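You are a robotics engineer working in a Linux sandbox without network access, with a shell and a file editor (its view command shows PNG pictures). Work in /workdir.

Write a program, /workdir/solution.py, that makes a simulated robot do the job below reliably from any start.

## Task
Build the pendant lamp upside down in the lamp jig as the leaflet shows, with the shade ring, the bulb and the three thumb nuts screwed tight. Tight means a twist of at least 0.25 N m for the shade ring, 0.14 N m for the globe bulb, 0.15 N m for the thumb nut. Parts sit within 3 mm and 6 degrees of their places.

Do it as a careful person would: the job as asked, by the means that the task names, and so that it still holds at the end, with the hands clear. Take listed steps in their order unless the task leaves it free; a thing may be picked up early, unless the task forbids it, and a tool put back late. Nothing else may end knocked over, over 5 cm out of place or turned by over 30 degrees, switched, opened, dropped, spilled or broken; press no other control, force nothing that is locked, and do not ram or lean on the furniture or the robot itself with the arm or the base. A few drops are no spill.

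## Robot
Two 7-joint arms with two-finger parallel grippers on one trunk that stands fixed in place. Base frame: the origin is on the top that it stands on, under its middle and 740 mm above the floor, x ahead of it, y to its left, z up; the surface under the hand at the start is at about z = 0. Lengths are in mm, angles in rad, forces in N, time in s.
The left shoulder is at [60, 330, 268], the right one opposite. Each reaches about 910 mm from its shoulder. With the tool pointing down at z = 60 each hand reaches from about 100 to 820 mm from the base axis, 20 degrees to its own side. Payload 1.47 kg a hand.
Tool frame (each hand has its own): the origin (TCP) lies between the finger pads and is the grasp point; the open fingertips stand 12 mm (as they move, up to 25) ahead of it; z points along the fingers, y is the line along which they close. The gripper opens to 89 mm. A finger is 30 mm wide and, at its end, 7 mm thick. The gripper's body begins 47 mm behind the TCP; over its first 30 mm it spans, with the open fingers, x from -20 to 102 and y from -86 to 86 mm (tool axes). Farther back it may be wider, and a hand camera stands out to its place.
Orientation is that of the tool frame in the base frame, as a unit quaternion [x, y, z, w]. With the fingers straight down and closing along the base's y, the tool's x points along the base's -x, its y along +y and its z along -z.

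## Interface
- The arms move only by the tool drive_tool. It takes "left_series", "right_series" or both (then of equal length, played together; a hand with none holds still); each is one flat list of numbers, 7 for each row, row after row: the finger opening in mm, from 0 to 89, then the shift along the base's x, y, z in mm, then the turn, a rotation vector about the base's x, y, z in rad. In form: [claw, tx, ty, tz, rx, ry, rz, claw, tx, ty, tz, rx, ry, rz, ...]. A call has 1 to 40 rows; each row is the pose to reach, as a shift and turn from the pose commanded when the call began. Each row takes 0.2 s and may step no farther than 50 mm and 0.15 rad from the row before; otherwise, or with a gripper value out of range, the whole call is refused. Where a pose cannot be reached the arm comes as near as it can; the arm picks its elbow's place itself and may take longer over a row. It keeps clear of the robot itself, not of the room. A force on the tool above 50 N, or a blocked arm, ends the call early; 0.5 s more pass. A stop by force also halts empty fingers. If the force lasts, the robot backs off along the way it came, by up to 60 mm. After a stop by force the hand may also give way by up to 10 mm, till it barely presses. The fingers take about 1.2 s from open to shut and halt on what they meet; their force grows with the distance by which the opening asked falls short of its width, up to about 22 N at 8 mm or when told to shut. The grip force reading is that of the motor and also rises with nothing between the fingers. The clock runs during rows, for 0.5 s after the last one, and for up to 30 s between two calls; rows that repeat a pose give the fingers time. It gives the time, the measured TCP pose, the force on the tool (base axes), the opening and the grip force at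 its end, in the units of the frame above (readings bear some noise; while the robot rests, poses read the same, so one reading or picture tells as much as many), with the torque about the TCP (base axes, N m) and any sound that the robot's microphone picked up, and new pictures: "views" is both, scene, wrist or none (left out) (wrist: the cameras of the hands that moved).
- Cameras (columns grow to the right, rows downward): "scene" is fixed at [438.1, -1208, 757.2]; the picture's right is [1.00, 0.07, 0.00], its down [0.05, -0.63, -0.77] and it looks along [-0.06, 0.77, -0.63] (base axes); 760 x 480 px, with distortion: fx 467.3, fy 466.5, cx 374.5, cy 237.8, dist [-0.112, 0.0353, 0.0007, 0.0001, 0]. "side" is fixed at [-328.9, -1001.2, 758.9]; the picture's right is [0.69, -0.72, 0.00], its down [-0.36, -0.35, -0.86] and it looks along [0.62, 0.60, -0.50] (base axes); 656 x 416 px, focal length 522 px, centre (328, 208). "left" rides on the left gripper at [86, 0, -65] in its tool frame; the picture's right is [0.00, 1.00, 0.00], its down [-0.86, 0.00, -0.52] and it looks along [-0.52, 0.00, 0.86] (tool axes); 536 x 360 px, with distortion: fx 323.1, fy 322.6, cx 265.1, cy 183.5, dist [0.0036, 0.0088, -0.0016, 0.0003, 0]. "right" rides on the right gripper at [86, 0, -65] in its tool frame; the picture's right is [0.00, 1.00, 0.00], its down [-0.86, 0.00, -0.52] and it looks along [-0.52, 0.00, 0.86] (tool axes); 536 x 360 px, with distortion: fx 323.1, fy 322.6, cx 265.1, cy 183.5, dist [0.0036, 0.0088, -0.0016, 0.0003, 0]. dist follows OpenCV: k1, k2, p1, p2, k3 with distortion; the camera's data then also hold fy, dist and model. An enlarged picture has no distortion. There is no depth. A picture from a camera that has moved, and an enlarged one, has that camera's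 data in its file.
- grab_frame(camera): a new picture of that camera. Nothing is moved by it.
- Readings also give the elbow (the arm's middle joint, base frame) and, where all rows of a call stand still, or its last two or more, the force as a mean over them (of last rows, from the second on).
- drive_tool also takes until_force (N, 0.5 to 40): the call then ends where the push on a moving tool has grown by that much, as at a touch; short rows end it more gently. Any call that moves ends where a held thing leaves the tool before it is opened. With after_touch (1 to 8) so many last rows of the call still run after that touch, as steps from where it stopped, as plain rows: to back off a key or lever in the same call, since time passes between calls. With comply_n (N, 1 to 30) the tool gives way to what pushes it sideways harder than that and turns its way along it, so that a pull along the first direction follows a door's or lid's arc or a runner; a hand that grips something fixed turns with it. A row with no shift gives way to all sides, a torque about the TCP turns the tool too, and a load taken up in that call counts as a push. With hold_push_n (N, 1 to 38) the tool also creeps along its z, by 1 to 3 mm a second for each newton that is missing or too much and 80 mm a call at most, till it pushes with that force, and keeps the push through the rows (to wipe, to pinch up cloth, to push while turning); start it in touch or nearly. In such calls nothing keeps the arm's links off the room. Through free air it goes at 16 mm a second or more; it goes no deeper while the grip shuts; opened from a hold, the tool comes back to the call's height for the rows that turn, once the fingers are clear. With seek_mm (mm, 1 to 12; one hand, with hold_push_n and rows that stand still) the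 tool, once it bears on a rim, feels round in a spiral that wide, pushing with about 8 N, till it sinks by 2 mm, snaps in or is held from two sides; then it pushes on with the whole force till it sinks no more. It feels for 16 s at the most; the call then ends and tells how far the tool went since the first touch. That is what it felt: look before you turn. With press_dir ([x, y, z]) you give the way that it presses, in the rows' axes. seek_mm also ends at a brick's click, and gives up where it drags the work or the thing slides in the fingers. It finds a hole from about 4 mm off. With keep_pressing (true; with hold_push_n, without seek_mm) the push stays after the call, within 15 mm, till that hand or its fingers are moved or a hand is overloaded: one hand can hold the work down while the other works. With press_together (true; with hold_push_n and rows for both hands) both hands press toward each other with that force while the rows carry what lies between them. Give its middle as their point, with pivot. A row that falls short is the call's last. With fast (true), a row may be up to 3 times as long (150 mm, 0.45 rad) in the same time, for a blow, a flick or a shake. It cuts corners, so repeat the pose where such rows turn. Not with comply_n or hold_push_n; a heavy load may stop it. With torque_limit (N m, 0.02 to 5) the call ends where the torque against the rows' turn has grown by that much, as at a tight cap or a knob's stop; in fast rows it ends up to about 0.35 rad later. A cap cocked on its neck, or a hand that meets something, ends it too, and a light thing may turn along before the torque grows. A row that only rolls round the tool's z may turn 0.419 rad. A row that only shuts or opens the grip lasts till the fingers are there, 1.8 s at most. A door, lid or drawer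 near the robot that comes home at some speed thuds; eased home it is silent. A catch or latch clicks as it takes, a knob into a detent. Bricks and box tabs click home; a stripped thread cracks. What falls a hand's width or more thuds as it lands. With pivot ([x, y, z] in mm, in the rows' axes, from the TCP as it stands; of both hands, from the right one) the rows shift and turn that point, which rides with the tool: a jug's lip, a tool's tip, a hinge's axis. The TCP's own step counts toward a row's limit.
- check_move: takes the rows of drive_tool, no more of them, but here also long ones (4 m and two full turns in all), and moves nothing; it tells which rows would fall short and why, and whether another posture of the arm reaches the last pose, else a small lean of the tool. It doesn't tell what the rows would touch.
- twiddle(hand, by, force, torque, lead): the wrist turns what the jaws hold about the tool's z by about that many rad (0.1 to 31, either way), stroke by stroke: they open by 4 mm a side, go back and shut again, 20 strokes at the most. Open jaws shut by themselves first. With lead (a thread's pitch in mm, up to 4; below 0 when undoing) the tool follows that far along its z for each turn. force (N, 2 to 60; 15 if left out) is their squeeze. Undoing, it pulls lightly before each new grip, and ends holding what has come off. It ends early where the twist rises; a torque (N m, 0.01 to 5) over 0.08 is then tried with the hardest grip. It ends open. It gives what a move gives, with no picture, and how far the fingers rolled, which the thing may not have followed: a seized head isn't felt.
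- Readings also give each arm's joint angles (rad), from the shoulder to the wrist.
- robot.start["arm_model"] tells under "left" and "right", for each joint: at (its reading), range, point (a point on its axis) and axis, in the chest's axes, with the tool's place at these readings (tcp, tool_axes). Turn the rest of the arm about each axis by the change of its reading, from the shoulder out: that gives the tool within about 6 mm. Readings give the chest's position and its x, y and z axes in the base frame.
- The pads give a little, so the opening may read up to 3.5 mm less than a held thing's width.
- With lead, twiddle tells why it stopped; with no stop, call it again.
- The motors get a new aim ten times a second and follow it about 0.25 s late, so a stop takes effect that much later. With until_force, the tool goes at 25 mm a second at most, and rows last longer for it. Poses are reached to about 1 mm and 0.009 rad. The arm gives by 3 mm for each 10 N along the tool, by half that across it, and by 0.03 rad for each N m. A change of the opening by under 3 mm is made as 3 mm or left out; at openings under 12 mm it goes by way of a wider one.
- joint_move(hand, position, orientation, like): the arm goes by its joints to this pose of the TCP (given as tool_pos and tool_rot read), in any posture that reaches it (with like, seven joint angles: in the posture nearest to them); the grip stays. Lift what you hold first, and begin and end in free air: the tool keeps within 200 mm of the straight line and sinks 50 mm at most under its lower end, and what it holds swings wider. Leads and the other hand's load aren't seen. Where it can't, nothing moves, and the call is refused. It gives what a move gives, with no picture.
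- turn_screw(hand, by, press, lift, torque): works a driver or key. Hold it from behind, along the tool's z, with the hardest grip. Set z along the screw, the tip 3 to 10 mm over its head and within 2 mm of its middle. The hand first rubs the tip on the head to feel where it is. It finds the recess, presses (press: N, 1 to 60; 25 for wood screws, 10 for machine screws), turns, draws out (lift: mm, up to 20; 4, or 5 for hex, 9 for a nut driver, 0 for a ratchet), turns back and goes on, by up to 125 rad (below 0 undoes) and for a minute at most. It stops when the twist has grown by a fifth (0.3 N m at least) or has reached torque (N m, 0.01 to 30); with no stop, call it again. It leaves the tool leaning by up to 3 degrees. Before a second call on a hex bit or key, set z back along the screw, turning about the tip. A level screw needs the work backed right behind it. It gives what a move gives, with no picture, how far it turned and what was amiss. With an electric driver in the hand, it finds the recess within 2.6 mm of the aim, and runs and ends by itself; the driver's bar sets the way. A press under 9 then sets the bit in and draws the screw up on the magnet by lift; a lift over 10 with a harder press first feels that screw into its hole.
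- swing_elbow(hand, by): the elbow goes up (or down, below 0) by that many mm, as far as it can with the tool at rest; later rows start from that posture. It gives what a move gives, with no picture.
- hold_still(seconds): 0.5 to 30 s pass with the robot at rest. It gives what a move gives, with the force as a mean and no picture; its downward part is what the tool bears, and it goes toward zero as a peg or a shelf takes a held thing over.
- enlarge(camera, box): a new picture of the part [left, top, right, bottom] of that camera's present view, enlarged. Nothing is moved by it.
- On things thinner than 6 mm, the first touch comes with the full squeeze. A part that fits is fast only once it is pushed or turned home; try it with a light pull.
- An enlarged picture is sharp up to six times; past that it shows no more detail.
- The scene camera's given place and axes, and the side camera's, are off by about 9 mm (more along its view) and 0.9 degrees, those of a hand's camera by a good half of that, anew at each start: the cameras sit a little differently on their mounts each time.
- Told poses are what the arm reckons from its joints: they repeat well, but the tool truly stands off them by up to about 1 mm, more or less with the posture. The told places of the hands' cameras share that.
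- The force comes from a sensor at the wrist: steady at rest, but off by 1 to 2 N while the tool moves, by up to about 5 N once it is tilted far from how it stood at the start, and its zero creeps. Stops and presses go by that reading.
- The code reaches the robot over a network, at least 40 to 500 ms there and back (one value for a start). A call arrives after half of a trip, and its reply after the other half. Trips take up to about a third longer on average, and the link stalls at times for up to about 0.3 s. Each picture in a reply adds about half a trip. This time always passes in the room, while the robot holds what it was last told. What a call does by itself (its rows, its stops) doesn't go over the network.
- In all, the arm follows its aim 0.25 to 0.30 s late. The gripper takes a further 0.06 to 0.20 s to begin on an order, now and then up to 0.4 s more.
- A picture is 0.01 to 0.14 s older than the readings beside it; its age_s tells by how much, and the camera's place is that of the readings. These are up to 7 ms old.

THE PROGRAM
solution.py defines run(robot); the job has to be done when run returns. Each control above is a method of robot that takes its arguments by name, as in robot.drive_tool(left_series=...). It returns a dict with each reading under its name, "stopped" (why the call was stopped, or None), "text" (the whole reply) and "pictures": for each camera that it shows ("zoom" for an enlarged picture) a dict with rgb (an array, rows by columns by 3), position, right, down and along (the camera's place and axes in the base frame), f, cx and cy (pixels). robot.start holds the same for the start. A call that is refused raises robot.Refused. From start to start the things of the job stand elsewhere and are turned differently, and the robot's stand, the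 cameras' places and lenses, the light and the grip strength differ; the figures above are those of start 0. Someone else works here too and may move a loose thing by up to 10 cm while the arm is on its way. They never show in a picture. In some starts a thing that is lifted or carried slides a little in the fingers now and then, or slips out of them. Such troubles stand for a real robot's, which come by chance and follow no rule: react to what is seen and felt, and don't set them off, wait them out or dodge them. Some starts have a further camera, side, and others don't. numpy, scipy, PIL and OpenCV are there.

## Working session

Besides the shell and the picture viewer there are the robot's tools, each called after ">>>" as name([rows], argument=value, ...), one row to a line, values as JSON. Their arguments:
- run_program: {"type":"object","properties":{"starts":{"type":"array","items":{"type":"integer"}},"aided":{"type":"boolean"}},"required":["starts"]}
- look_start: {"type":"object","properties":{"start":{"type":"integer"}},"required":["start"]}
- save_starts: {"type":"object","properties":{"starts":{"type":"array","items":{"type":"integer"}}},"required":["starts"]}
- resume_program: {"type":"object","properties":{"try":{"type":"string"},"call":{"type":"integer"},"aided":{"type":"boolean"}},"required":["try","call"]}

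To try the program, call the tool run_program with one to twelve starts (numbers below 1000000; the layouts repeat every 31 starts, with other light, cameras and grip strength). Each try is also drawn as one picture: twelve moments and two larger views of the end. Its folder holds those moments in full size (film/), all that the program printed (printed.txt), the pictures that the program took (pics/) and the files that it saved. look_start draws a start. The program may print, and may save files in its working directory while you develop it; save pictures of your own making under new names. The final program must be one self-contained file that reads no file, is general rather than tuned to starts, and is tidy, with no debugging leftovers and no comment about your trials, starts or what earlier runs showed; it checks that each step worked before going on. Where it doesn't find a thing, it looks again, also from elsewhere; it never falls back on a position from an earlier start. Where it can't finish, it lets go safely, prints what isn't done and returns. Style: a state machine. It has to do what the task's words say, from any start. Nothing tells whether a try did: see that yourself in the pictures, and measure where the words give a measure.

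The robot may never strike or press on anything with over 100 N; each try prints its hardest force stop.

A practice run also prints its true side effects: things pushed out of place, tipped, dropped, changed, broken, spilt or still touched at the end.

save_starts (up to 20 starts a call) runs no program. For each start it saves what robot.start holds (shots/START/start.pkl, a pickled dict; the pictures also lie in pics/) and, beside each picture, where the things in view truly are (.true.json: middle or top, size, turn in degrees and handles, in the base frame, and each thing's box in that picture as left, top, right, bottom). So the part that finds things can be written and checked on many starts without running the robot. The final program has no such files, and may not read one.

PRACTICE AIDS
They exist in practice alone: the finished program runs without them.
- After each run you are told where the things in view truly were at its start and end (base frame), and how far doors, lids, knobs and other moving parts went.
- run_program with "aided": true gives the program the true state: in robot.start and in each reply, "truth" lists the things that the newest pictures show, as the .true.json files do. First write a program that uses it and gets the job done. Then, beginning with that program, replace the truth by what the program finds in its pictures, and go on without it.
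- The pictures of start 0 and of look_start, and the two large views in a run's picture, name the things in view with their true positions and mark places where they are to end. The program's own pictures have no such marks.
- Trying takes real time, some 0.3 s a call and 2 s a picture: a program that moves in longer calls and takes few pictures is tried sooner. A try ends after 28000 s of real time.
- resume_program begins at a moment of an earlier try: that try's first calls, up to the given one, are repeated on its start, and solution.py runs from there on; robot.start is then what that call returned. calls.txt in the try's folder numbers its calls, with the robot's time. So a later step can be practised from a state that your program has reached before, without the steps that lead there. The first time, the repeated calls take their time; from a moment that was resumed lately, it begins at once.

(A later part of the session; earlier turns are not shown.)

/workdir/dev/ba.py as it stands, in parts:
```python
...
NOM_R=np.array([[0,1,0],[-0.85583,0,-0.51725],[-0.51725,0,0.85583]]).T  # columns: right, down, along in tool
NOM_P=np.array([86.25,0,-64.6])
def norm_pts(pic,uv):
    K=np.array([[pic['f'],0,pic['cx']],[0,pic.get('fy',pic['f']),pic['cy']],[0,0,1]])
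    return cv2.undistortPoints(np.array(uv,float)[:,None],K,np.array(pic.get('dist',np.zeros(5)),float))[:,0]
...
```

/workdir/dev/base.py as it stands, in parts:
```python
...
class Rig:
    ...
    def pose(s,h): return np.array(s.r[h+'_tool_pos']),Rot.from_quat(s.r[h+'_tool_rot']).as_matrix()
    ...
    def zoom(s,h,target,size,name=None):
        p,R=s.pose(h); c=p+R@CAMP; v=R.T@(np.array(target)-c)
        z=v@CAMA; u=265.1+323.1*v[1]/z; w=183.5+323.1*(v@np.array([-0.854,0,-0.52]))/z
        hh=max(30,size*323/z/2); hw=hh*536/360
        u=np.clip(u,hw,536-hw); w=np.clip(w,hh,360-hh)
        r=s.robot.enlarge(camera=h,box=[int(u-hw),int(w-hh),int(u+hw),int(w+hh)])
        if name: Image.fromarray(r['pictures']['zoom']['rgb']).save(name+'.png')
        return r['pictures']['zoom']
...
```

View /workdir/pics/m.png

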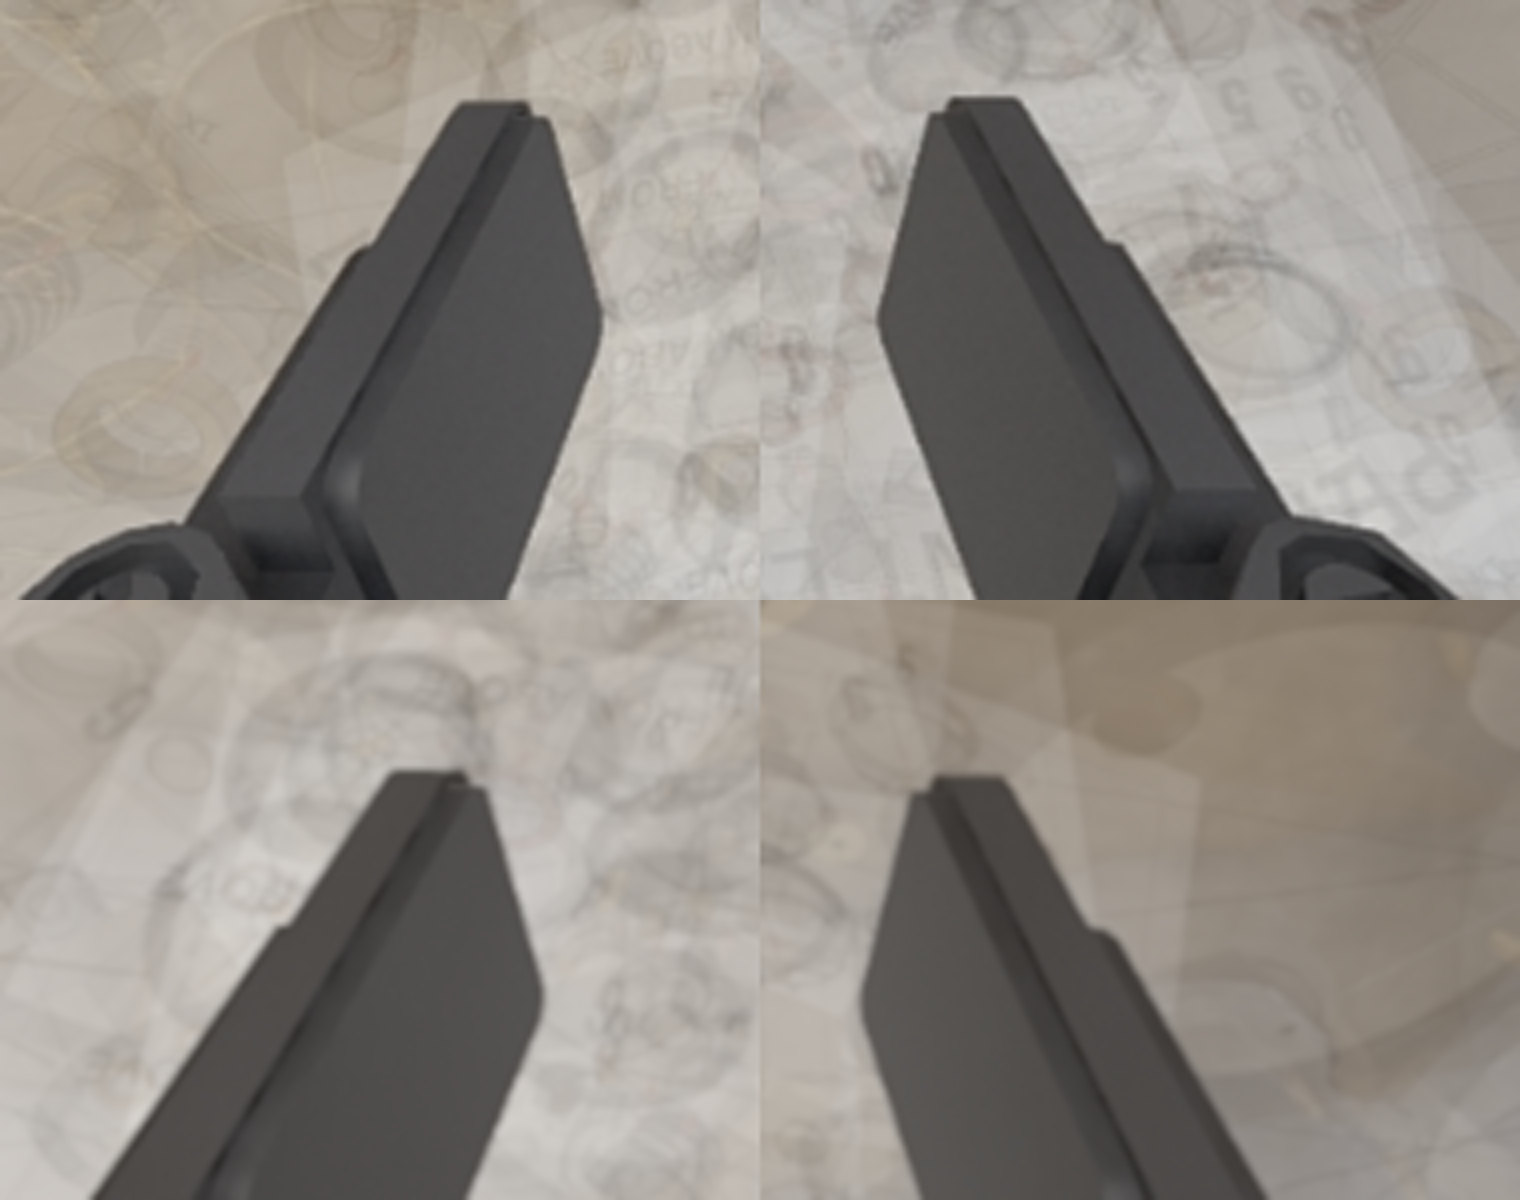

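```bash
cd /workdir/dev; cat > fing.py <<'E'
import pickle,numpy as np,cv2
from ba import *
from PIL import Image
cal=pickle.load(open('cal007.pkl','rb'))
D=[]
for s in (0,1,2,3,7,12):
    log,st=pickle.load(open(f'../runs/007_start{s}/log.pkl','rb'))
    for h in('left','right'):
        if (s,h)==(2,'right'): continue
        L=[l for l in log if l[0]==h]
        D.append(dict(s=s,h=h,img=np.mean([l[2]['rgb'].astype(np.float32).mean(2) for l in L],0),pic=L[0][2],cal=cal[s,h,'cam'],gap=np.mean([l[3][h+'_finger_gap'] for l in L])))
def proj(pic,c,X):
    v=(X-NOM_P-c[:3])@(Rot.from_rotvec(c[3:6]).as_matrix()@NOM_R)
    K=np.array([[pic['f'],0,pic['cx']],[0,pic['fy'],pic['cy']],[0,0,1]])
    return cv2.projectPoints(v,np.zeros(3),np.zeros(3),K,pic['dist'])[0][:,0]
def back(d,uv,axis,val):
    n=np.r_[norm_pts(d['pic'],[uv])[0],1];r=Rot.from_rotvec(d['cal'][3:]).as_matrix()@NOM_R@n;c=NOM_P+d['cal'][:3]
    return c+r*(val-c[axis])/r[axis]
d=D[1]
for nm,p,ax,v in (('tipL',(460,102),0,16),('tipR',(528,102),0,16),('B',(372,245),0,16),('C0',(355,255),0,13),('C1',(190,520),0,13),('D0',(550,120),1,-44.4),('D1',(604,315),1,-44.4),('E1',(508,598),1,-44.4)):
    print(nm,back(d,(p[0]/4-0.375,210+p[1]/4-0.375),ax,v))
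def lines(m,gap):
    g=gap/2;out=[]
    for s in(1,-1):
        for a,b,n,o in (((m[0],g+2.8,m[1]),(m[0],g+6.3,m[1]),5,(0,0,1)),((m[0],g+m[2],m[1]-2),(m[0],g+m[2],m[1]-13),14,(0,1,0)),
            ((m[3],g+m[4],-9),(m[3],g+m[4],-26),28,(0,1,0)),((12,g+m[7],m[5]),(-11,g+m[7],m[5]),20,(0,0,1)),((m[6],g+m[7],6),(m[6],g+m[7],-18),28,(-1,0,0))):
            a,b,o=[np.array(x,float)*[1,s,1] for x in(a,b,o)]
            t=np.linspace(0,1,n)[:,None];out.append(np.c_[a+(b-a)*t,np.tile((b-a)/np.linalg.norm(b-a),(n,1)),np.tile(o,(n,1))])
    return np.vstack(out)
def measure(d,c,m,reach):
    Ln=lines(m,d['gap']);uv=proj(d['pic'],c,Ln[:,:3]);t=proj(d['pic'],c,Ln[:,:3]+Ln[:,3:6]*0.1)-uv;o=proj(d['pic'],c,Ln[:,:3]+Ln[:,6:]*0.1)-uv
    n=t[:,::-1]*[1,-1];n/=np.linalg.norm(n,axis=1,keepdims=True);n*=np.sign((n*o).sum(1))[:,None]
    ss=np.arange(-reach,reach+.01,0.25);P=(uv[:,None]+ss[None,:,None]*n[:,None]).astype(np.float32)
    im=cv2.GaussianBlur(d['img'],(0,0),0.7)
    pr=cv2.remap(im,P[...,0],P[...,1],cv2.INTER_CUBIC,borderMode=cv2.BORDER_REPLICATE);gr=np.gradient(pr,axis=1)
    k=np.clip(gr.argmax(1),1,len(ss)-2);i=np.arange(len(k));a,b,e=gr[i,k-1],gr[i,k],gr[i,k+1]
    off=ss[k]+0.25*np.clip((a-e)/(2*(a-2*b+e)-1e-9),-1,1)
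    ok=(uv[:,1]<356)&(b>1)
    return uv+off[:,None]*n,n,ok
m=np.array([16,12,7,13,10,11,-15,0.]);C=[np.r_[d['cal'],0] for d in D]
for reach in(8,4,3,3):
    M=[measure(d,c,m,reach) for d,c in zip(D,C)]
    def res(x):
        out=[]
        for k,(d,(uv,n,ok)) in enumerate(zip(D,M)):
            c=x[8+7*k:15+7*k];r=((proj(d['pic'],c,lines(x[:8],d['gap'])[:,:3])-uv)*n).sum(1)+c[6]
            out+=[r[ok]/0.2,(c[:6]-d['cal'])/[.3,.3,.7,.0007,.0007,.0014],[c[6]/0.3]]
        return np.concatenate(out+[[x[7]/0.3]])
    r=least_squares(res,np.r_[m,np.ravel(C)],loss='soft_l1',x_scale=np.r_[np.ones(8),np.tile([1,1,1,.003,.003,.003,1],len(D))]);m=r.x[:8];C=list(r.x[8:].reshape(-1,7))
    print(m,np.median(abs(r.fun))*0.2)
for d,c,(uv,n,ok) in zip(D,C,M):
    r=least_squares(lambda c:np.r_[(((proj(d['pic'],c,lines(m,d['gap'])[:,:3])-uv)*n).sum(1)+c[6])[ok]/0.2,c[6]/0.3,c[:6]/[5,5,5,.008,.008,.008]],c,loss='soft_l1',x_scale=[1,1,1,.003,.003,.003,1])
    print(d['s'],d['h'],(r.x[:6]-d['cal'])*[1,1,1,1e3,1e3,1e3],r.x[6].round(2),np.sqrt(np.diag(np.linalg.inv(r.jac.T@r.jac)))*[1,1,1,1e3,1e3,1e3,1])
d=D[1];im=cv2.cvtColor(cv2.resize(d['img'],None,fx=3,fy=3),cv2.COLOR_GRAY2RGB)*1.5
for u in proj(d['pic'],C[1],lines(m,d['gap'])[:,:3]): cv2.circle(im,tuple((u*3+1).round().astype(int)),1,(255,0,0))
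Image.fromarray(np.clip(im[600:],0,255).astype(np.uint8)).save('../pics/m.png')
E
python3 fing.py
```

```text
tipL [ 16.    -50.252   9.635]
tipR [ 16.    -44.409   9.608]
B [ 16.    -50.401  -6.752]
C0 [ 13.    -53.367  -4.928]
C1 [ 13.    -53.462 -26.886]
D0 [ 11.482 -44.4    12.435]
D1 [-14.351 -44.4    12.585]
E1 [-16.316 -44.4   -15.061]
[ 15.217  10.834   7.54    7.638  14.175  11.438 -15.039   0.12 ] 0.16066923216945714
[ 15.586  10.261   7.226   7.863  13.978  10.914 -14.413  -0.069] 0.1482680953609315
[ 15.443  10.422   7.348   7.562  14.214  11.052 -14.628  -0.009] 0.14792574498611538
[ 15.515  10.367   7.307   7.683  14.14   10.974 -14.535  -0.06 ] 0.15090321509359994
0 left [-0.086 -0.955 -1.118 -2.561  1.059 -2.819] -0.09 [0.098 0.2   0.143 1.02  1.549 1.16  0.033]
0 right [-0.02  -0.607 -0.644 -0.065  2.951  0.302] -0.26 [0.101 0.195 0.142 0.963 1.465 1.093 0.028]
1 left [ 0.214 -0.203 -0.357 -0.998 -0.787  0.668] -0.37 [0.121 0.244 0.17  1.203 1.806 1.394 0.038]
1 right [ 0.024 -0.534  0.635 -0.518 -0.406 -3.889] -0.53 [0.105 0.235 0.153 1.079 1.56  1.391 0.036]
2 left [ 0.1   -0.606  0.153 -2.514  2.927 -1.154] -0.13 [0.139 0.23  0.206 1.17  2.393 1.39  0.05 ]
3 left [-0.22  -0.776  0.093 -1.979  0.032 -0.395] -0.13 [0.095 0.204 0.136 1.063 1.528 1.204 0.032]
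3 right [-0.076 -0.101  0.128  1.06  -0.291  2.121] -0.17 [0.126 0.255 0.184 1.302 2.084 1.516 0.04 ]
7 left [-0.12  -0.886  0.052 -3.184  0.146 -1.896] -0.24 [0.093 0.21  0.136 1.11  1.523 1.238 0.032]
7 right [-0.481 -0.044  0.094  0.726  2.418 -1.132] -0.22 [0.105 0.204 0.146 1.076 1.673 1.202 0.034]
12 left [ 0.812 -0.154  1.067 -2.687 -0.57   2.264] -0.12 [0.111 0.241 0.162 1.276 1.844 1.419 0.038]
12 right [-0.288  0.147 -1.79   2.175  4.431  0.678] -0.14 [0.083 0.191 0.123 0.974 1.327 1.125 0.032]
```

View /workdir/pics/m.png

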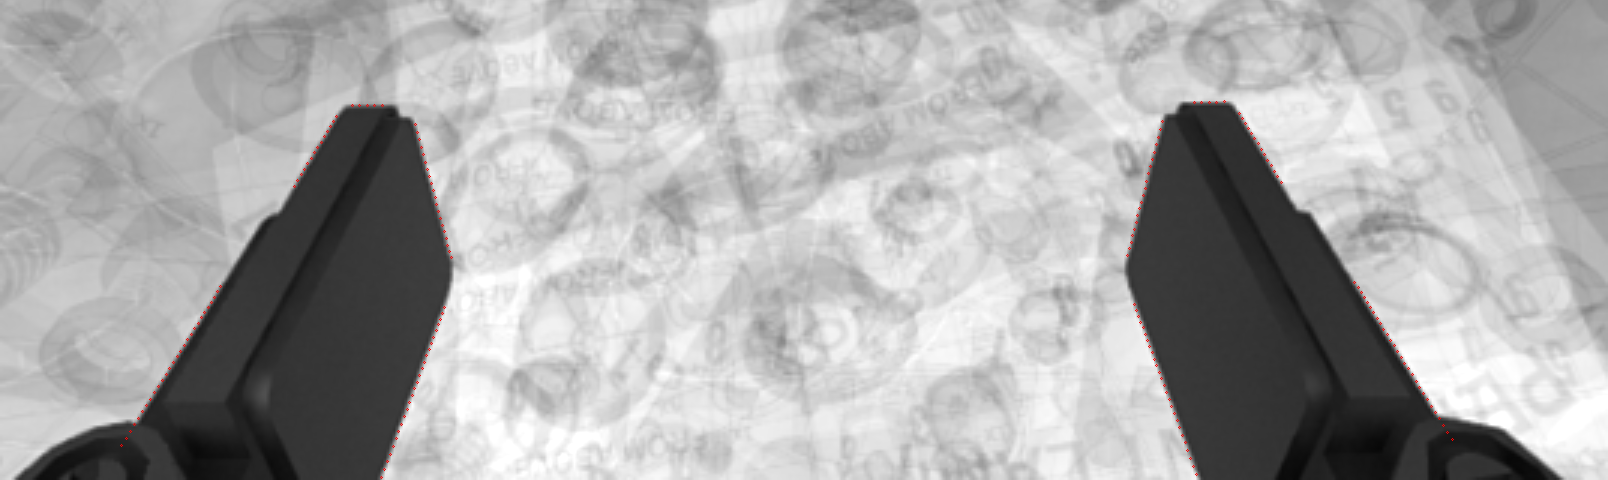

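```bash
cd /workdir/dev; python3 - <<'E'
s=open('fing.py').read()
s=s[:s.index("m=np.array([16")]
s=s.replace("(m[3],g+m[4],-26)","(m[3],g+m[4],-23)")
s+='''
import matplotlib
''' if 0 else ''
s+='''
m=np.array([15.5,10.4,7.3,7.7,14.1,11,-14.5,0.]);C=[np.r_[d['cal'],0] for d in D]
for reach in(6,3,3):
    M=[measure(d,c,m,reach) for d,c in zip(D,C)]
    for k,(d,(uv,n,ok)) in enumerate(zip(D,M)):
        C[k]=least_squares(lambda c:np.r_[(((proj(d['pic'],c,lines(m,d['gap'])[:,:3])-uv)*n).sum(1)+c[6])[ok]/0.2,c[6]/0.3,c[:6]/[5,5,5,.008,.008,.008]],C[k],loss='soft_l1',x_scale=[1,1,1,.003,.003,.003,1]).x
Rr=np.array([np.where(ok,((proj(d['pic'],c,lines(m,d['gap'])[:,:3])-uv)*n).sum(1)+c[6],np.nan) for d,c,(uv,n,ok) in zip(D,C,M)])
np.set_printoptions(precision=2)
i=0
for sd in 'RL':
  for nm,n in zip('ABCDE',(5,14,28,20,28)):
    print(sd,nm,np.nanmean(Rr[:,i:i+n],0)[::2],'sd',np.nanstd(Rr[:,i:i+n],0).mean().round(2));i+=n
print([d['gap'] for d in D])
'''
open('fing2.py','w').write(s)
E
python3 fing2.py | tail -12
```

```text
E1 [-16.316 -44.4   -15.061]
R A [ 0.08 -0.08  0.02] sd 0.17
R B [-0.15  0.09  0.04 -0.05  0.03 -0.03  0.1 ] sd 0.22
R C [ 0.18  0.02  0.11  0.1   0.07  0.12 -0.1  -0.06 -0.05 -0.09  0.14  0.07 -0.23 -0.17] sd 0.24
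R D [ 0.03 -0.03 -0.05 -0.02 -0.03  0.05 -0.08  0.06  0.04  0.1 ] sd 0.2
R E [ 0.01  0.01  0.03 -0.08 -0.05  0.1  -0.04  0.04 -0.    0.18 -0.03  0.1   0.08   nan] sd nan
L A [0.08 0.   0.02] sd 0.16
L B [-0.03  0.03 -0.09  0.02 -0.02  0.08 -0.02] sd 0.22
L C [ 0.2   0.1   0.13 -0.07  0.02 -0.03  0.04  0.09 -0.01  0.02 -0.17 -0.02 -0.04 -0.03] sd 0.19
L D [ 0.05  0.06 -0.   -0.01 -0.03  0.01 -0.09  0.04 -0.06  0.02] sd 0.2
L E [ 0.12  0.1   0.05  0.05  0.04 -0.05  0.01 -0.04 -0.32 -0.2   0.17  0.15   nan   nan] sd nan
[np.float64(88.79999999999998), np.float64(88.79999999999998), np.float64(88.79999999999998), np.float64(88.79999999999998), np.float64(88.9), np.float64(88.79999999999998), np.float64(88.79999999999998), np.float64(88.70000000000002), np.float64(88.70000000000002), np.float64(88.9), np.float64(88.9)]/workdir/dev/fing2.py:51: RuntimeWarning: Mean of empty slice
  print(sd,nm,np.nanmean(Rr[:,i:i+n],0)[::2],'sd',np.nanstd(Rr[:,i:i+n],0).mean().round(2));i+=n
numpy/lib/_nanfunctions_impl.py:2015: RuntimeWarning: Degrees of freedom <= 0 for slice.
  var = nanvar(a, axis=axis, dtype=dtype, out=out, ddof=ddof,
```

```bash
mkdir -p /workdir/dev/src; cd /workdir/dev/src
cat > 10_geometry.py <<'E'
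import cv2
import numpy as np
from scipy.spatial.transform import Rotation

cv2.setNumThreads(1)

# ---------------------------------------------------------------------------
# Geometry (mm, rad)
# ---------------------------------------------------------------------------

X, Y, Z = np.eye(3)
DOWN = np.diag([-1.0, 1.0, -1.0])


def unit(v):
    v = np.asarray(v, float)
    return v / np.maximum(np.linalg.norm(v, axis=-1, keepdims=True), 1e-12)


def turn(vector):
    return Rotation.from_rotvec(vector).as_matrix()


def turn_vector(matrix):
    return Rotation.from_matrix(matrix).as_rotvec()


def swing(a, b):
    """The smallest rotation that takes direction a to direction b."""
    return turn(unit(np.cross(a, b)) * angle_between(a, b))


def angle_between(a, b):
    return float(np.arccos(np.clip(unit(a) @ unit(b), -1, 1)))


def wrap(angle, period=2 * np.pi):
    return (angle + period / 2) % period - period / 2


def heading(angle):
    angle = np.asarray(angle, float)
    return np.stack([np.cos(angle), np.sin(angle), 0 * angle], -1)


def flat_distance(a, b):
    return float(np.hypot(a[0] - b[0], a[1] - b[1]))


class Pose:
    def __init__(self, p=(0, 0, 0), R=np.eye(3)):
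        self.p, self.R = np.array(p, float), np.array(R, float)

    def __mul__(self, other):
        return Pose(self.R @ other.p + self.p, self.R @ other.R)

    def __call__(self, points):
        return np.asarray(points, float) @ self.R.T + self.p

    def inverse(self):
        return Pose(-self.R.T @ self.p, self.R.T)

    def shifted(self, by):
        return Pose(self.p + by, self.R)

    def turned(self, rotation, about=None):
        about = self.p if about is None else about
        return Pose(about + rotation @ (self.p - about), rotation @ self.R)

    @property
    def axis(self):
        return self.R[:, 2]

    @property
    def yaw(self):
        return float(np.arctan2(self.R[1, 0], self.R[0, 0]))

    @property
    def tilt(self):
        return angle_between(self.axis, Z)


def upright(p, yaw=0.0):
    return Pose(p, turn(Z * yaw))


def tool_down(p, yaw):
    return Pose(p, turn(Z * yaw) @ DOWN)


# ---------------------------------------------------------------------------
# Solids: each gives a signed distance and the edges that an eye may see
# ---------------------------------------------------------------------------

class Lathe:
    """A solid of revolution about z; rims are the (r, z) circles that show as edges."""

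    def __init__(self, profile, rims=(), walls=(), at=(0, 0, 0), cell=0.25):
        self.profile, self.rims, self.walls = np.array(profile, float), rims, walls
        self.at, self.cell = np.array(at, float), cell
        self.low = np.array([0.0, self.profile[:, 1].min() - 4])
        self.high = self.profile.max(0) + 4
        mask = np.zeros(np.ceil((self.high - self.low) / cell).astype(int)[::-1] + 1, np.uint8)
        cv2.fillPoly(mask, [np.round((self.profile - self.low) / cell * 16).astype(np.int32)], 1, shift=4)
        outside, inside = (cv2.distanceTransform(m, cv2.DIST_L2, 5) for m in (1 - mask, mask))
        self.grid = (outside - np.maximum(inside - 1, 0)) * cell

    def distance(self, points):
        points = points - self.at
        rz = np.stack([np.hypot(points[..., 0], points[..., 1]), points[..., 2]], -1)
        near = np.clip(rz, self.low, self.high)
        index = np.round((near - self.low) / self.cell).astype(int)
        return self.grid[index[..., 1], index[..., 0]] + np.linalg.norm(rz - near, axis=-1)

    def edges(self, eye):
        eye = eye - self.at
        points, tangents = [np.zeros((0, 3))], [np.zeros((0, 3))]
        for r, z in self.rims:
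            a = np.linspace(0, 2 * np.pi, int(np.clip(3 * r, 20, 120)), endpoint=False)
            points.append(r * heading(a) + z * Z)
            tangents.append(heading(a + np.pi / 2))
        reach, bearing = np.hypot(eye[0], eye[1]), np.arctan2(eye[1], eye[0])
        for (r0, z0), (r1, z1) in self.walls:
            dr, dz = r1 - r0, z1 - z0
            cosine = (r0 + dr * (eye[2] - z0) / dz) / max(reach, 1e-6)
            if abs(cosine) < 1:
                count = max(1, int(np.hypot(dr, dz) / 2.5))
                t = (np.arange(count)[:, None] + 0.5) / count
                for out in heading(bearing + np.arccos(cosine) * np.array([1, -1])):
                    points.append((r0 + t * dr) * out + (z0 + t * dz) * Z)
                    tangents.append(np.tile(unit(dr * out + dz * Z), (count, 1)))
        return np.vstack(points) + self.at, np.vstack(tangents)


class Ball:
    def __init__(self, at, radius):
        self.at, self.radius = np.array(at, float), radius

    def distance(self, points):
        return np.linalg.norm(points - self.at, axis=-1) - self.radius

    def edges(self, eye):
        sight, sine = unit(eye - self.at), self.radius / np.linalg.norm(eye - self.at)
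        ring = heading(np.linspace(0, 2 * np.pi, 60, endpoint=False)) @ swing(Z, sight).T
        return self.at + self.radius * (sine * sight + np.sqrt(1 - sine ** 2) * ring), np.cross(sight, ring)


class Slab:
    """A box; shows is 'all', 'top' (the edges of its upper face) or None."""

    def __init__(self, low, high, shows=None, pose=Pose(), solid=True):
        self.low, self.high = np.minimum(low, high).astype(float), np.maximum(low, high).astype(float)
        self.shows, self.pose, self.solid = shows, pose, solid

    def distance(self, points):
        d = np.abs(self.pose.inverse()(points) - (self.low + self.high) / 2) - (self.high - self.low) / 2
        return np.linalg.norm(np.maximum(d, 0), axis=-1) + np.minimum(d.max(-1), 0) + (0 if self.solid else 1e3)

    def edges(self, eye):
        points, tangents = [np.zeros((0, 3))], [np.zeros((0, 3))]
        size = self.high - self.low
        for axis in range(3) if self.shows else ():
            count = int(np.clip(size[axis] / 2, 2, 30))
            for corner in np.ndindex(2, 2, 2):
                if not corner[axis] and (self.shows == 'all' or corner[2]):
                    steps = np.outer((np.arange(count) + 0.75) / (count + 0.5), np.eye(3)[axis])
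                    points.append(self.low + size * (corner + steps))
                    tangents.append(np.tile(np.eye(3)[axis], (count, 1)))
        return self.pose(np.vstack(points)), np.vstack(tangents) @ self.pose.R.T


class Shape:
    def __init__(self, *solids):
        self.solids = solids

    def distance(self, points):
        return np.min([solid.distance(points) for solid in self.solids], 0)

    def edges(self, eye):
        points, tangents = zip(*(solid.edges(eye) for solid in self.solids))
        return np.vstack(points), np.vstack(tangents)
E
cat > 40_chain.py <<'E'


# ---------------------------------------------------------------------------
# Kinematics and the bulk of an arm
# ---------------------------------------------------------------------------

WIDE = 88.8


def tip_reach(opening):
    """How far the fingertips stand ahead of the TCP; the fingers ride on 55 mm links."""
    return 11.0 + np.sqrt(55.0 ** 2 - (35.5 - (WIDE - opening) / 2) ** 2) - 42.0


def finger_solids(opening):
    half, tip = opening / 2, tip_reach(opening)
    return [Slab((-15.5, side * half, tip - back), (15.5, side * (half + thick), tip - front))
            for side in (1, -1) for thick, front, back in ((7.3, 0, 16), (13, 16, 40), (30, 40, 75))]


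def hand_balls(opening):
    """Balls (x, y, z, radius) in the tool frame that fill the fingers, the body and the camera."""
    half, tip = opening / 2, tip_reach(opening)
    balls = [(x, side * (half + out), tip - back, radius) for side in (1, -1)
             for out, back, radius, span in ((3.6, 3.6, 3.7, 12.5), (3.6, 10, 3.7, 12.5), (6, 20, 6.5, 9.5),
                                             (6, 32, 7, 9), (11, 46, 10, 8), (26, 61, 13, 6))
             for x in np.linspace(-span, span, 5 if radius < 5 else 3)]
    balls += [(0, y, -68, 21) for y in (-30, 0, 30)] + [(0, y, -95, 30) for y in (-28, 28)]
    balls += [(0, 0, -125, 43), (0, 0, -165, 46), (55, 0, -105, 14), (72, 0, -88, 14)]
    balls += [(90, y, -70, 17) for y in (-12, 12)]
    return np.array(balls, float)


class Chain:
    """Kinematics of one arm; every method takes a batch of joint vectors."""

    def __init__(self, model, chest):
        self.limits = np.array(model['range'])
        self.zero = np.array(model['at'])
        self.axes = unit(np.array(model['axis']) @ chest.R.T)
        self.points = chest(model['point'])
        self.tcp = chest(model['tcp'])
        self.tool = turn(turn_vector(chest.R @ np.array(model['tool_axes']).T))
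        self.crosses = [np.cross(axis, np.eye(3)).T for axis in self.axes]
        self.shoulder = self.points[1]

    def forward(self, q):
        """Tool places, tool axes, joint places and joint axes."""
        q = np.atleast_2d(q) - self.zero
        R, shift = np.tile(np.eye(3), (len(q), 1, 1)), np.zeros((len(q), 3))
        points, axes = [], []
        for i, cross in enumerate(self.crosses):
            points.append(R @ self.points[i] + shift)
            axes.append(R @ self.axes[i])
            angle = q[:, i, None, None]
            R = R @ (np.eye(3) + np.sin(angle) * cross + (1 - np.cos(angle)) * (cross @ cross))
            shift = points[-1] - R @ self.points[i]
        return R @ self.tcp + shift, R @ self.tool, np.stack(points, 1), np.stack(axes, 1)

    def solve(self, q, p, R, free, roll=True, rounds=30):
        """Least joint motion toward the poses; gives the joints and which of them arrived."""
        q = np.array(q, float)
        for _ in range(rounds):
            place, frame, points, axes = self.forward(q)
            if roll:
                spin, spins = turn_vector(R @ frame.transpose(0, 2, 1)), axes
            else:
                along = frame[:, :, 2]
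                spin = np.cross(along, R[..., 2])
                spins = axes - along[:, None] * (axes * along[:, None]).sum(-1, keepdims=True)
            error = np.hstack([p - place, 300 * spin])
            miss = np.linalg.norm(error, axis=1)
            if miss.max() < 0.05:
                break
            J = np.concatenate([np.cross(axes, place[:, None] - points), 300 * spins], 2)[:, free]
            normal = J @ J.transpose(0, 2, 1) + 40 * np.eye(len(free))
            step = np.linalg.solve(normal, J @ error[..., None])[..., 0]
            q[:, free] += step / np.maximum(1, np.abs(step).max(1, keepdims=True) / 0.5)
        return q, (miss < 0.5) & ((frame[:, :, 2] * R[..., 2]).sum(-1) > 0)

    def postures(self, p, R):
        """Postures over a range of elbow swings that point the tool as asked, its roll aside."""
        sense = self.axes[0, 2]
        bearing = np.arctan2(p[1] - self.shoulder[1], p[0] - self.shoulder[0])
        bends = (0.0,) if R[2, 2] < -0.95 else (0.0, 1.3, -1.3)
        seeds = [(sense * bearing - 0.8 * swivel, -0.2, swivel, 2.0, bend, 1.3, 0.0)
                 for swivel in np.linspace(-1.25, 1.25, 11) for bend in bends]
        q, arrived = self.solve(seeds, p, R, [0, 1, 3, 4, 5], roll=False)
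        q[:, [0, 4]] = wrap(q[:, [0, 4]])
        q = q[arrived & (self.slack(q)[:, :6].min(1) > 0.06)]
        return q[np.unique(np.round(q, 1), axis=0, return_index=True)[1]]

    def rolled(self, q, R):
        """The same postures with the last joint set so that the tool has the axes R."""
        _, frame, _, axes = self.forward(q)
        q = q.copy()
        sine = (np.cross(frame[:, :, 0], R[:, 0]) * axes[:, 6]).sum(1)
        q[:, 6] = wrap(q[:, 6] + np.arctan2(sine, frame[:, :, 0] @ R[:, 0]))
        return q

    def slack(self, q):
        return np.minimum(q - self.limits[:, 0], self.limits[:, 1] - q)

    def link_balls(self, q):
        """Centres (posture, ball, 3) and radii of balls that fill the links."""
        place, frame, points, axes = self.forward(q)
        shoulder, elbow, wrist = points[:, 1], points[:, 3], points[:, 4]
        forearm = axes[:, 4] * np.sign(((wrist - elbow) * axes[:, 4]).sum(1, keepdims=True))
        centres = [shoulder + (points[:, 2] - shoulder) * t for t in (0.35, 0.7)] + [elbow]
        centres += [wrist - forearm * back for back in (320, 240, 160, 80, 0)]
        centres += [place - frame[:, :, 2] * back for back in (247, 200)]
        return np.stack(centres, 1), np.array([75, 70, 85, 70, 55, 55, 60, 70, 62, 50], float)
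E
cd ..; cat > t1.py <<'E'
import pickle,time,re
exec(open('src/10_geometry.py').read()+open('src/40_chain.py').read())
np.set_printoptions(precision=2,suppress=True,linewidth=200)
st=pickle.load(open('../shots/0/start.pkl','rb'))
for h in('left','right'):
    c=Chain(st['arm_model'][h],Pose(st['chest position'],np.array(st['chest axes']).T))
    for p,R in (([400,-130,150],DOWN),([132,-182,25],DOWN),([350,0,250],turn(X*(1.2 if h=='right' else -1.2))@DOWN)):
        t=time.time();q=c.postures(np.array(p),R);q=c.rolled(q,R);print(h,p,len(q),time.time()-t);print(np.c_[q,c.forward(q)[2][:,3]][::3])
E
python3 t1.py
```

```text
left [400, -130, 150] 11 0.002043008804321289
[[  0.01   0.84   1.25   1.67  -0.84   1.27  -1.7  289.1  277.45 450.36]
 [  0.51   0.46   0.5    1.72  -0.25   1.03  -2.04 197.05 224.39 510.02]
 [  1.15   0.42  -0.25   1.72   0.12   1.01  -2.29 140.08 183.25 514.13]
 [  1.73   0.65  -1.     1.7    0.6    1.13  -2.59  71.96 125.47 483.82]]
left [132, -182, 25] 11 0.0018680095672607422
[[  0.36   1.06   1.25   1.96  -1.18   1.12  -0.99 288.96 189.37 395.71]
 [  0.95   0.53   0.5    2.04  -0.4    0.67  -1.43 149.63 162.64 497.09]
 [  1.68   0.48  -0.25   2.05   0.2    0.63  -1.85  53.81 148.53 503.76]
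 [  2.35   0.79  -1.     1.99   0.89   0.88  -2.3  -68.76 135.55 452.95]]
left [350, 0, 250] 14 0.008170604705810547
[[ -1.17  -1.67   1.25   2.77   2.55   2.39   3.05  -9.18  40.72 256.1 ]
 [ -0.5    0.27   0.75   2.46  -1.63  -0.98  -1.04 177.03 353.13 540.56]
 [  0.2   -0.34   0.25   2.65   1.63   1.06   2.47   9.82 326.78 561.31]
 [  0.71   0.22  -0.5    2.46  -1.51  -1.23  -1.04 159.32 277.12 543.43]
 [  1.63  -0.67  -1.     2.67   1.3    0.42   2.55 112.79 487.77 514.73]]
right [400, -130, 150] 11 0.001592874526977539
[[  -0.78   -0.47    1.25    2.41    0.55    0.97   -3.04   11.02 -212.24  536.91]
 [   0.02   -0.16    0.5     2.44    0.1     0.85   -2.69   57.52 -304.87  564.56]
 [   0.78   -0.15   -0.25    2.44   -0.05    0.85   -2.57   74.44 -333.96  565.26]
 [   1.55   -0.26   -1.      2.43   -0.29    0.88   -2.39  103.33 -379.67  558.25]]
right [132, -182, 25] 0 0.0021495819091796875
[]
right [350, 0, 250] 14 0.007936477661132812
[[  -1.17   -1.67    1.25    2.77    2.55    2.39    3.05   -9.    -40.63  255.96]
 [  -0.5     0.26    0.75    2.46   -1.63   -0.98   -1.04  177.09 -352.98  540.72]
 [   0.2    -0.34    0.25    2.65    1.63    1.06    2.47    9.84 -326.74  561.33]
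 [   0.71    0.22   -0.5     2.46   -1.51   -1.23   -1.04  159.43 -277.15  543.56]
 [   1.63   -0.67   -1.      2.67    1.3     0.42    2.55  112.97 -487.94  514.67]]
```

```bash
cd /workdir/dev; cat > src/20_picture.py <<'E'


# ---------------------------------------------------------------------------
# Pictures and the fitting of edges
# ---------------------------------------------------------------------------

PITCH = np.radians(31.15)
NOMINAL_MOUNT = Pose((86.25, 0, -64.6), [[0, -np.cos(PITCH), -np.sin(PITCH)], [1, 0, 0],
                                         [0, -np.sin(PITCH), np.cos(PITCH)]])


class Picture:
    """A picture with its camera; one from a hand also knows the tool's pose and opening."""

    def __init__(self, data, tool_place=None, mount=None, opening=None):
        self.rgb = np.asarray(data['rgb'])[..., :3]
        self.focal = np.array([data['f'], data.get('fy', data['f'])], float)
        self.centre = np.array([data['cx'], data['cy']], float)
        self.lens = np.array(data.get('dist', np.zeros(5)), float)
        self.size = np.array(self.rgb.shape[1::-1])
        axes = turn(turn_vector(np.column_stack([data['right'], data['down'], data['along']])))
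        self.camera, self.tool, self.opening = Pose(data['position'], axes), None, opening
        if mount is not None:
            self.tool = Pose(tool_place, axes @ NOMINAL_MOUNT.R.T)
            self.camera = self.tool * mount

    def project(self, points):
        v = (np.asarray(points, float) - self.camera.p) @ self.camera.R
        depth = np.maximum(v[..., 2], 1e-3)
        x, y = np.clip(v[..., 0] / depth, -1.5, 1.5), np.clip(v[..., 1] / depth, -1.5, 1.5)
        k1, k2, p1, p2, k3 = self.lens
        r2 = x * x + y * y
        scale = 1 + r2 * (k1 + r2 * (k2 + r2 * k3))
        return np.stack([x * scale + 2 * p1 * x * y + p2 * (r2 + 2 * x * x),
                         y * scale + 2 * p2 * x * y + p1 * (r2 + 2 * y * y)], -1) * self.focal + self.centre

    def on_level(self, uv, height):
        """Where the rays through these pixels meet the plane z = height."""
        matrix = np.array([[self.focal[0], 0, self.centre[0]], [0, self.focal[1], self.centre[1]], [0, 0, 1]])
        xy = cv2.undistortPoints(np.array(uv, float).reshape(-1, 1, 2), matrix, self.lens)[:, 0]
        rays = np.column_stack([xy, np.ones(len(xy))]) @ self.camera.R.T
        return self.camera.p + rays * ((height - self.camera.p[2]) / np.minimum(rays[:, 2:], -0.05))

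    def contains(self, uv, border=2):
        return np.all((uv >= border) & (uv <= self.size - 1 - border), -1)


def sample(image, uv):
    uv = np.asarray(uv, np.float32)
    return cv2.remap(image, uv[..., 0], uv[..., 1], cv2.INTER_LINEAR, borderMode=cv2.BORDER_REPLICATE)
E
cat > dl.py <<'E'
import pickle,time,json,glob,sys,os
from PIL import Image
for _f in sorted(glob.glob('/workdir/dev/src/*.py')): exec(compile(open(_f).read(),_f,'exec'))
np.set_printoptions(precision=2,suppress=True,linewidth=200)
def mount_of(c): return Pose(NOMINAL_MOUNT.p+c[:3],turn(c[3:6])@NOMINAL_MOUNT.R)
CAL=pickle.load(open('/workdir/dev/cal007.pkl','rb'))
def loadpic(png,mount=None):
    d=json.load(open(png[:-4]+'.json')); d['rgb']=np.array(Image.open(png).convert('RGB'))
    if mount is None: return Picture(d)
    told=Picture(d).camera
    return Picture(d,(told*NOMINAL_MOUNT.inverse()).p,mount,88.8)
def ortho(pic,c,half,cell):
    g=np.arange(-half,half+1e-6,cell); P=np.stack(np.broadcast_arrays(c[0]-g[:,None],c[1]-g[None,:],c[2]),-1)
    return sample(pic.rgb,pic.project(P))
def sheet(ims,cols,out='/workdir/pics/m.png'):
    h=max(i.shape[0] for i in ims);w=max(i.shape[1] for i in ims)
    W=np.zeros((h*((len(ims)+cols-1)//cols),w*min(cols,len(ims)),3),np.uint8)
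    for k,i in enumerate(ims):
        if i.ndim==2: i=np.dstack([i]*3)
        W[k//cols*h:k//cols*h+i.shape[0],k%cols*w:k%cols*w+i.shape[1]]=np.clip(i,0,255)
    Image.fromarray(W).save(out)
def truth(s):
    th={}
    for f in glob.glob(f'/workdir/shots/{s}/pics/*.true.json'):
        for t in json.load(open(f))['things']: th[t['name'],tuple(t['centre'])]=t
    return list(th.values())
E
cat > g1.py <<'E'
from dl import *
from scipy.optimize import minimize
Z5=sorted(glob.glob('../runs/005_start0/pics/*zoom.png'))
names='socket_a socket_b bulb_a bulb_b block_a block_b nut_a nut_b guard_a guard_a2 guard_a3 guard_b sleeve_a sleeve_b washer_a washer_b ring_a ring_b shade_a shade_b jig_a jig_b'.split()
P={n:loadpic(f,mount_of(CAL[0,'right' if k<12 else 'left','cam'])) for k,(n,f) in enumerate(zip(names,Z5))}
def radial(pic,c,r0,r1):
    r=np.arange(r0,r1,0.05);a=np.linspace(0,2*np.pi,120,endpoint=False)
    im=cv2.GaussianBlur(pic.rgb.astype(np.float32),(0,0),0.8)
    v=sample(im,pic.project(np.array(c)+r[None,:,None]*heading(a)[:,None]))
    return r,np.sqrt(np.linalg.norm(np.gradient(v,axis=1),axis=2)).mean(0)
def circ(n,c,r0,r1):
    f=lambda x:-radial(P[n],[x[0],x[1],c[2]],r0,r1)[1].max()
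    best=min(((f([c[0]+i,c[1]+j]),i,j) for i in np.arange(-2,2.1,1) for j in np.arange(-2,2.1,1)))
    x=minimize(f,[c[0]+best[1],c[1]+best[2]],method='Nelder-Mead',options=dict(initial_simplex=np.array([c[0]+best[1],c[1]+best[2]])+np.array([[0,0],[.5,0],[0,.5]]),xatol=.02)).x
    r,g=radial(P[n],[*x,c[2]],r0,r1);pk=[(round(r[i],2).item(),round(float(g[i]),2)) for i in range(1,len(r)-1) if g[i]==g[max(0,i-8):i+8].max() and g[i]>1.25*np.median(g)]
    print(n,c[2],x,pk)
if __name__=='__main__':
  for k,c,r0,r1 in (('socket',(387,-407,102),8,22),('socket',(387,-407,30),21,28),('socket',(387,-407,26),21,28),('nut',(345,-131,16),1,14),('sleeve',(492,-92,32),15,30),('washer',(384,-11,19),15,31),('ring',(241,95,14),15,31),('shade',(530,261,80),90,125),('shade',(530,261,76),90,125),('shade',(530,261,2),15,25),('guard',(572,-631,69),8,16)):
    for v in 'ab': circ(k+'_'+v,c,r0,r1)
  ims=[]
  for n,c in(('jig_a',(400,-130,45)),('jig_b',(400,-130,45)),('block_a',(485,-310,38)),('block_b',(485,-310,38))):
    im=ortho(P[n],c,80,0.25).copy()
    for k in range(0,641,40): im[k,::4]=(0,0,255);im[::4,k]=(0,0,255)
    ims.append(im)
  sheet(ims,2)
E
python3 g1.py
```

```text
socket_a 102 [ 386.91 -406.23] [(12.85, 1.88), (18.8, 2.21)]
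socket_b 102 [ 388.17 -406.33] [(13.45, 2.5), (17.45, 1.08), (18.8, 3.24)]
socket_a 30 [ 390.   -406.45] [(25.25, 1.38)]
socket_b 30 [ 388.36 -406.66] [(24.7, 1.71)]
socket_a 26 [ 389.05 -408.97] [(21.7, 1.03)]
socket_b 26 [ 388.7  -406.66] [(25.0, 1.69)]
nut_a 16 [ 346.06 -130.68] [(3.45, 4.17), (4.8, 1.22), (10.8, 2.48)]
nut_b 16 [ 346.96 -130.83] [(2.05, 0.78), (3.3, 3.71), (4.15, 2.34), (10.15, 1.31), (10.95, 2.54)]
sleeve_a 32 [491.93 -92.05] [(19.05, 1.35), (20.3, 2.07), (26.0, 1.75), (27.2, 1.22)]
sleeve_b 32 [492.29 -91.85] [(19.5, 1.43), (20.25, 1.32), (26.1, 1.12), (26.9, 2.03)]
washer_a 19 [382.98 -11.16] [(18.1, 1.25), (19.5, 2.12), (27.75, 1.97)]
washer_b 19 [383.66 -11.36] [(18.0, 0.91), (19.55, 1.74), (20.35, 1.38), (27.8, 1.83)]
ring_a 14 [240.44  95.63] [(19.25, 4.04), (27.75, 2.9), (28.35, 2.4)]
ring_b 14 [240.72  95.86] [(17.5, 1.26), (19.3, 4.27), (20.15, 1.64), (27.05, 1.43), (27.85, 3.34), (28.4, 2.85)]
shade_a 80 [529.53 260.83] [(97.4, 2.53), (119.2, 1.2)]
shade_b 80 [530.01 260.92] [(97.6, 2.53), (119.4, 0.97)]
shade_a 76 [532.37 260.88] [(99.1, 2.53), (121.3, 1.19)]
shade_b 76 [530.51 260.94] [(96.25, 0.39), (99.05, 2.52), (121.3, 0.96)]
shade_a 2 [530.28 260.87] [(17.65, 0.64), (19.6, 2.31)]
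shade_b 2 [530.16 260.91] [(19.65, 2.23)]
guard_a 69 [ 570.16 -633.44] []
guard_b 69 [ 578.27 -637.8 ] [(11.3, 1.73)]
```

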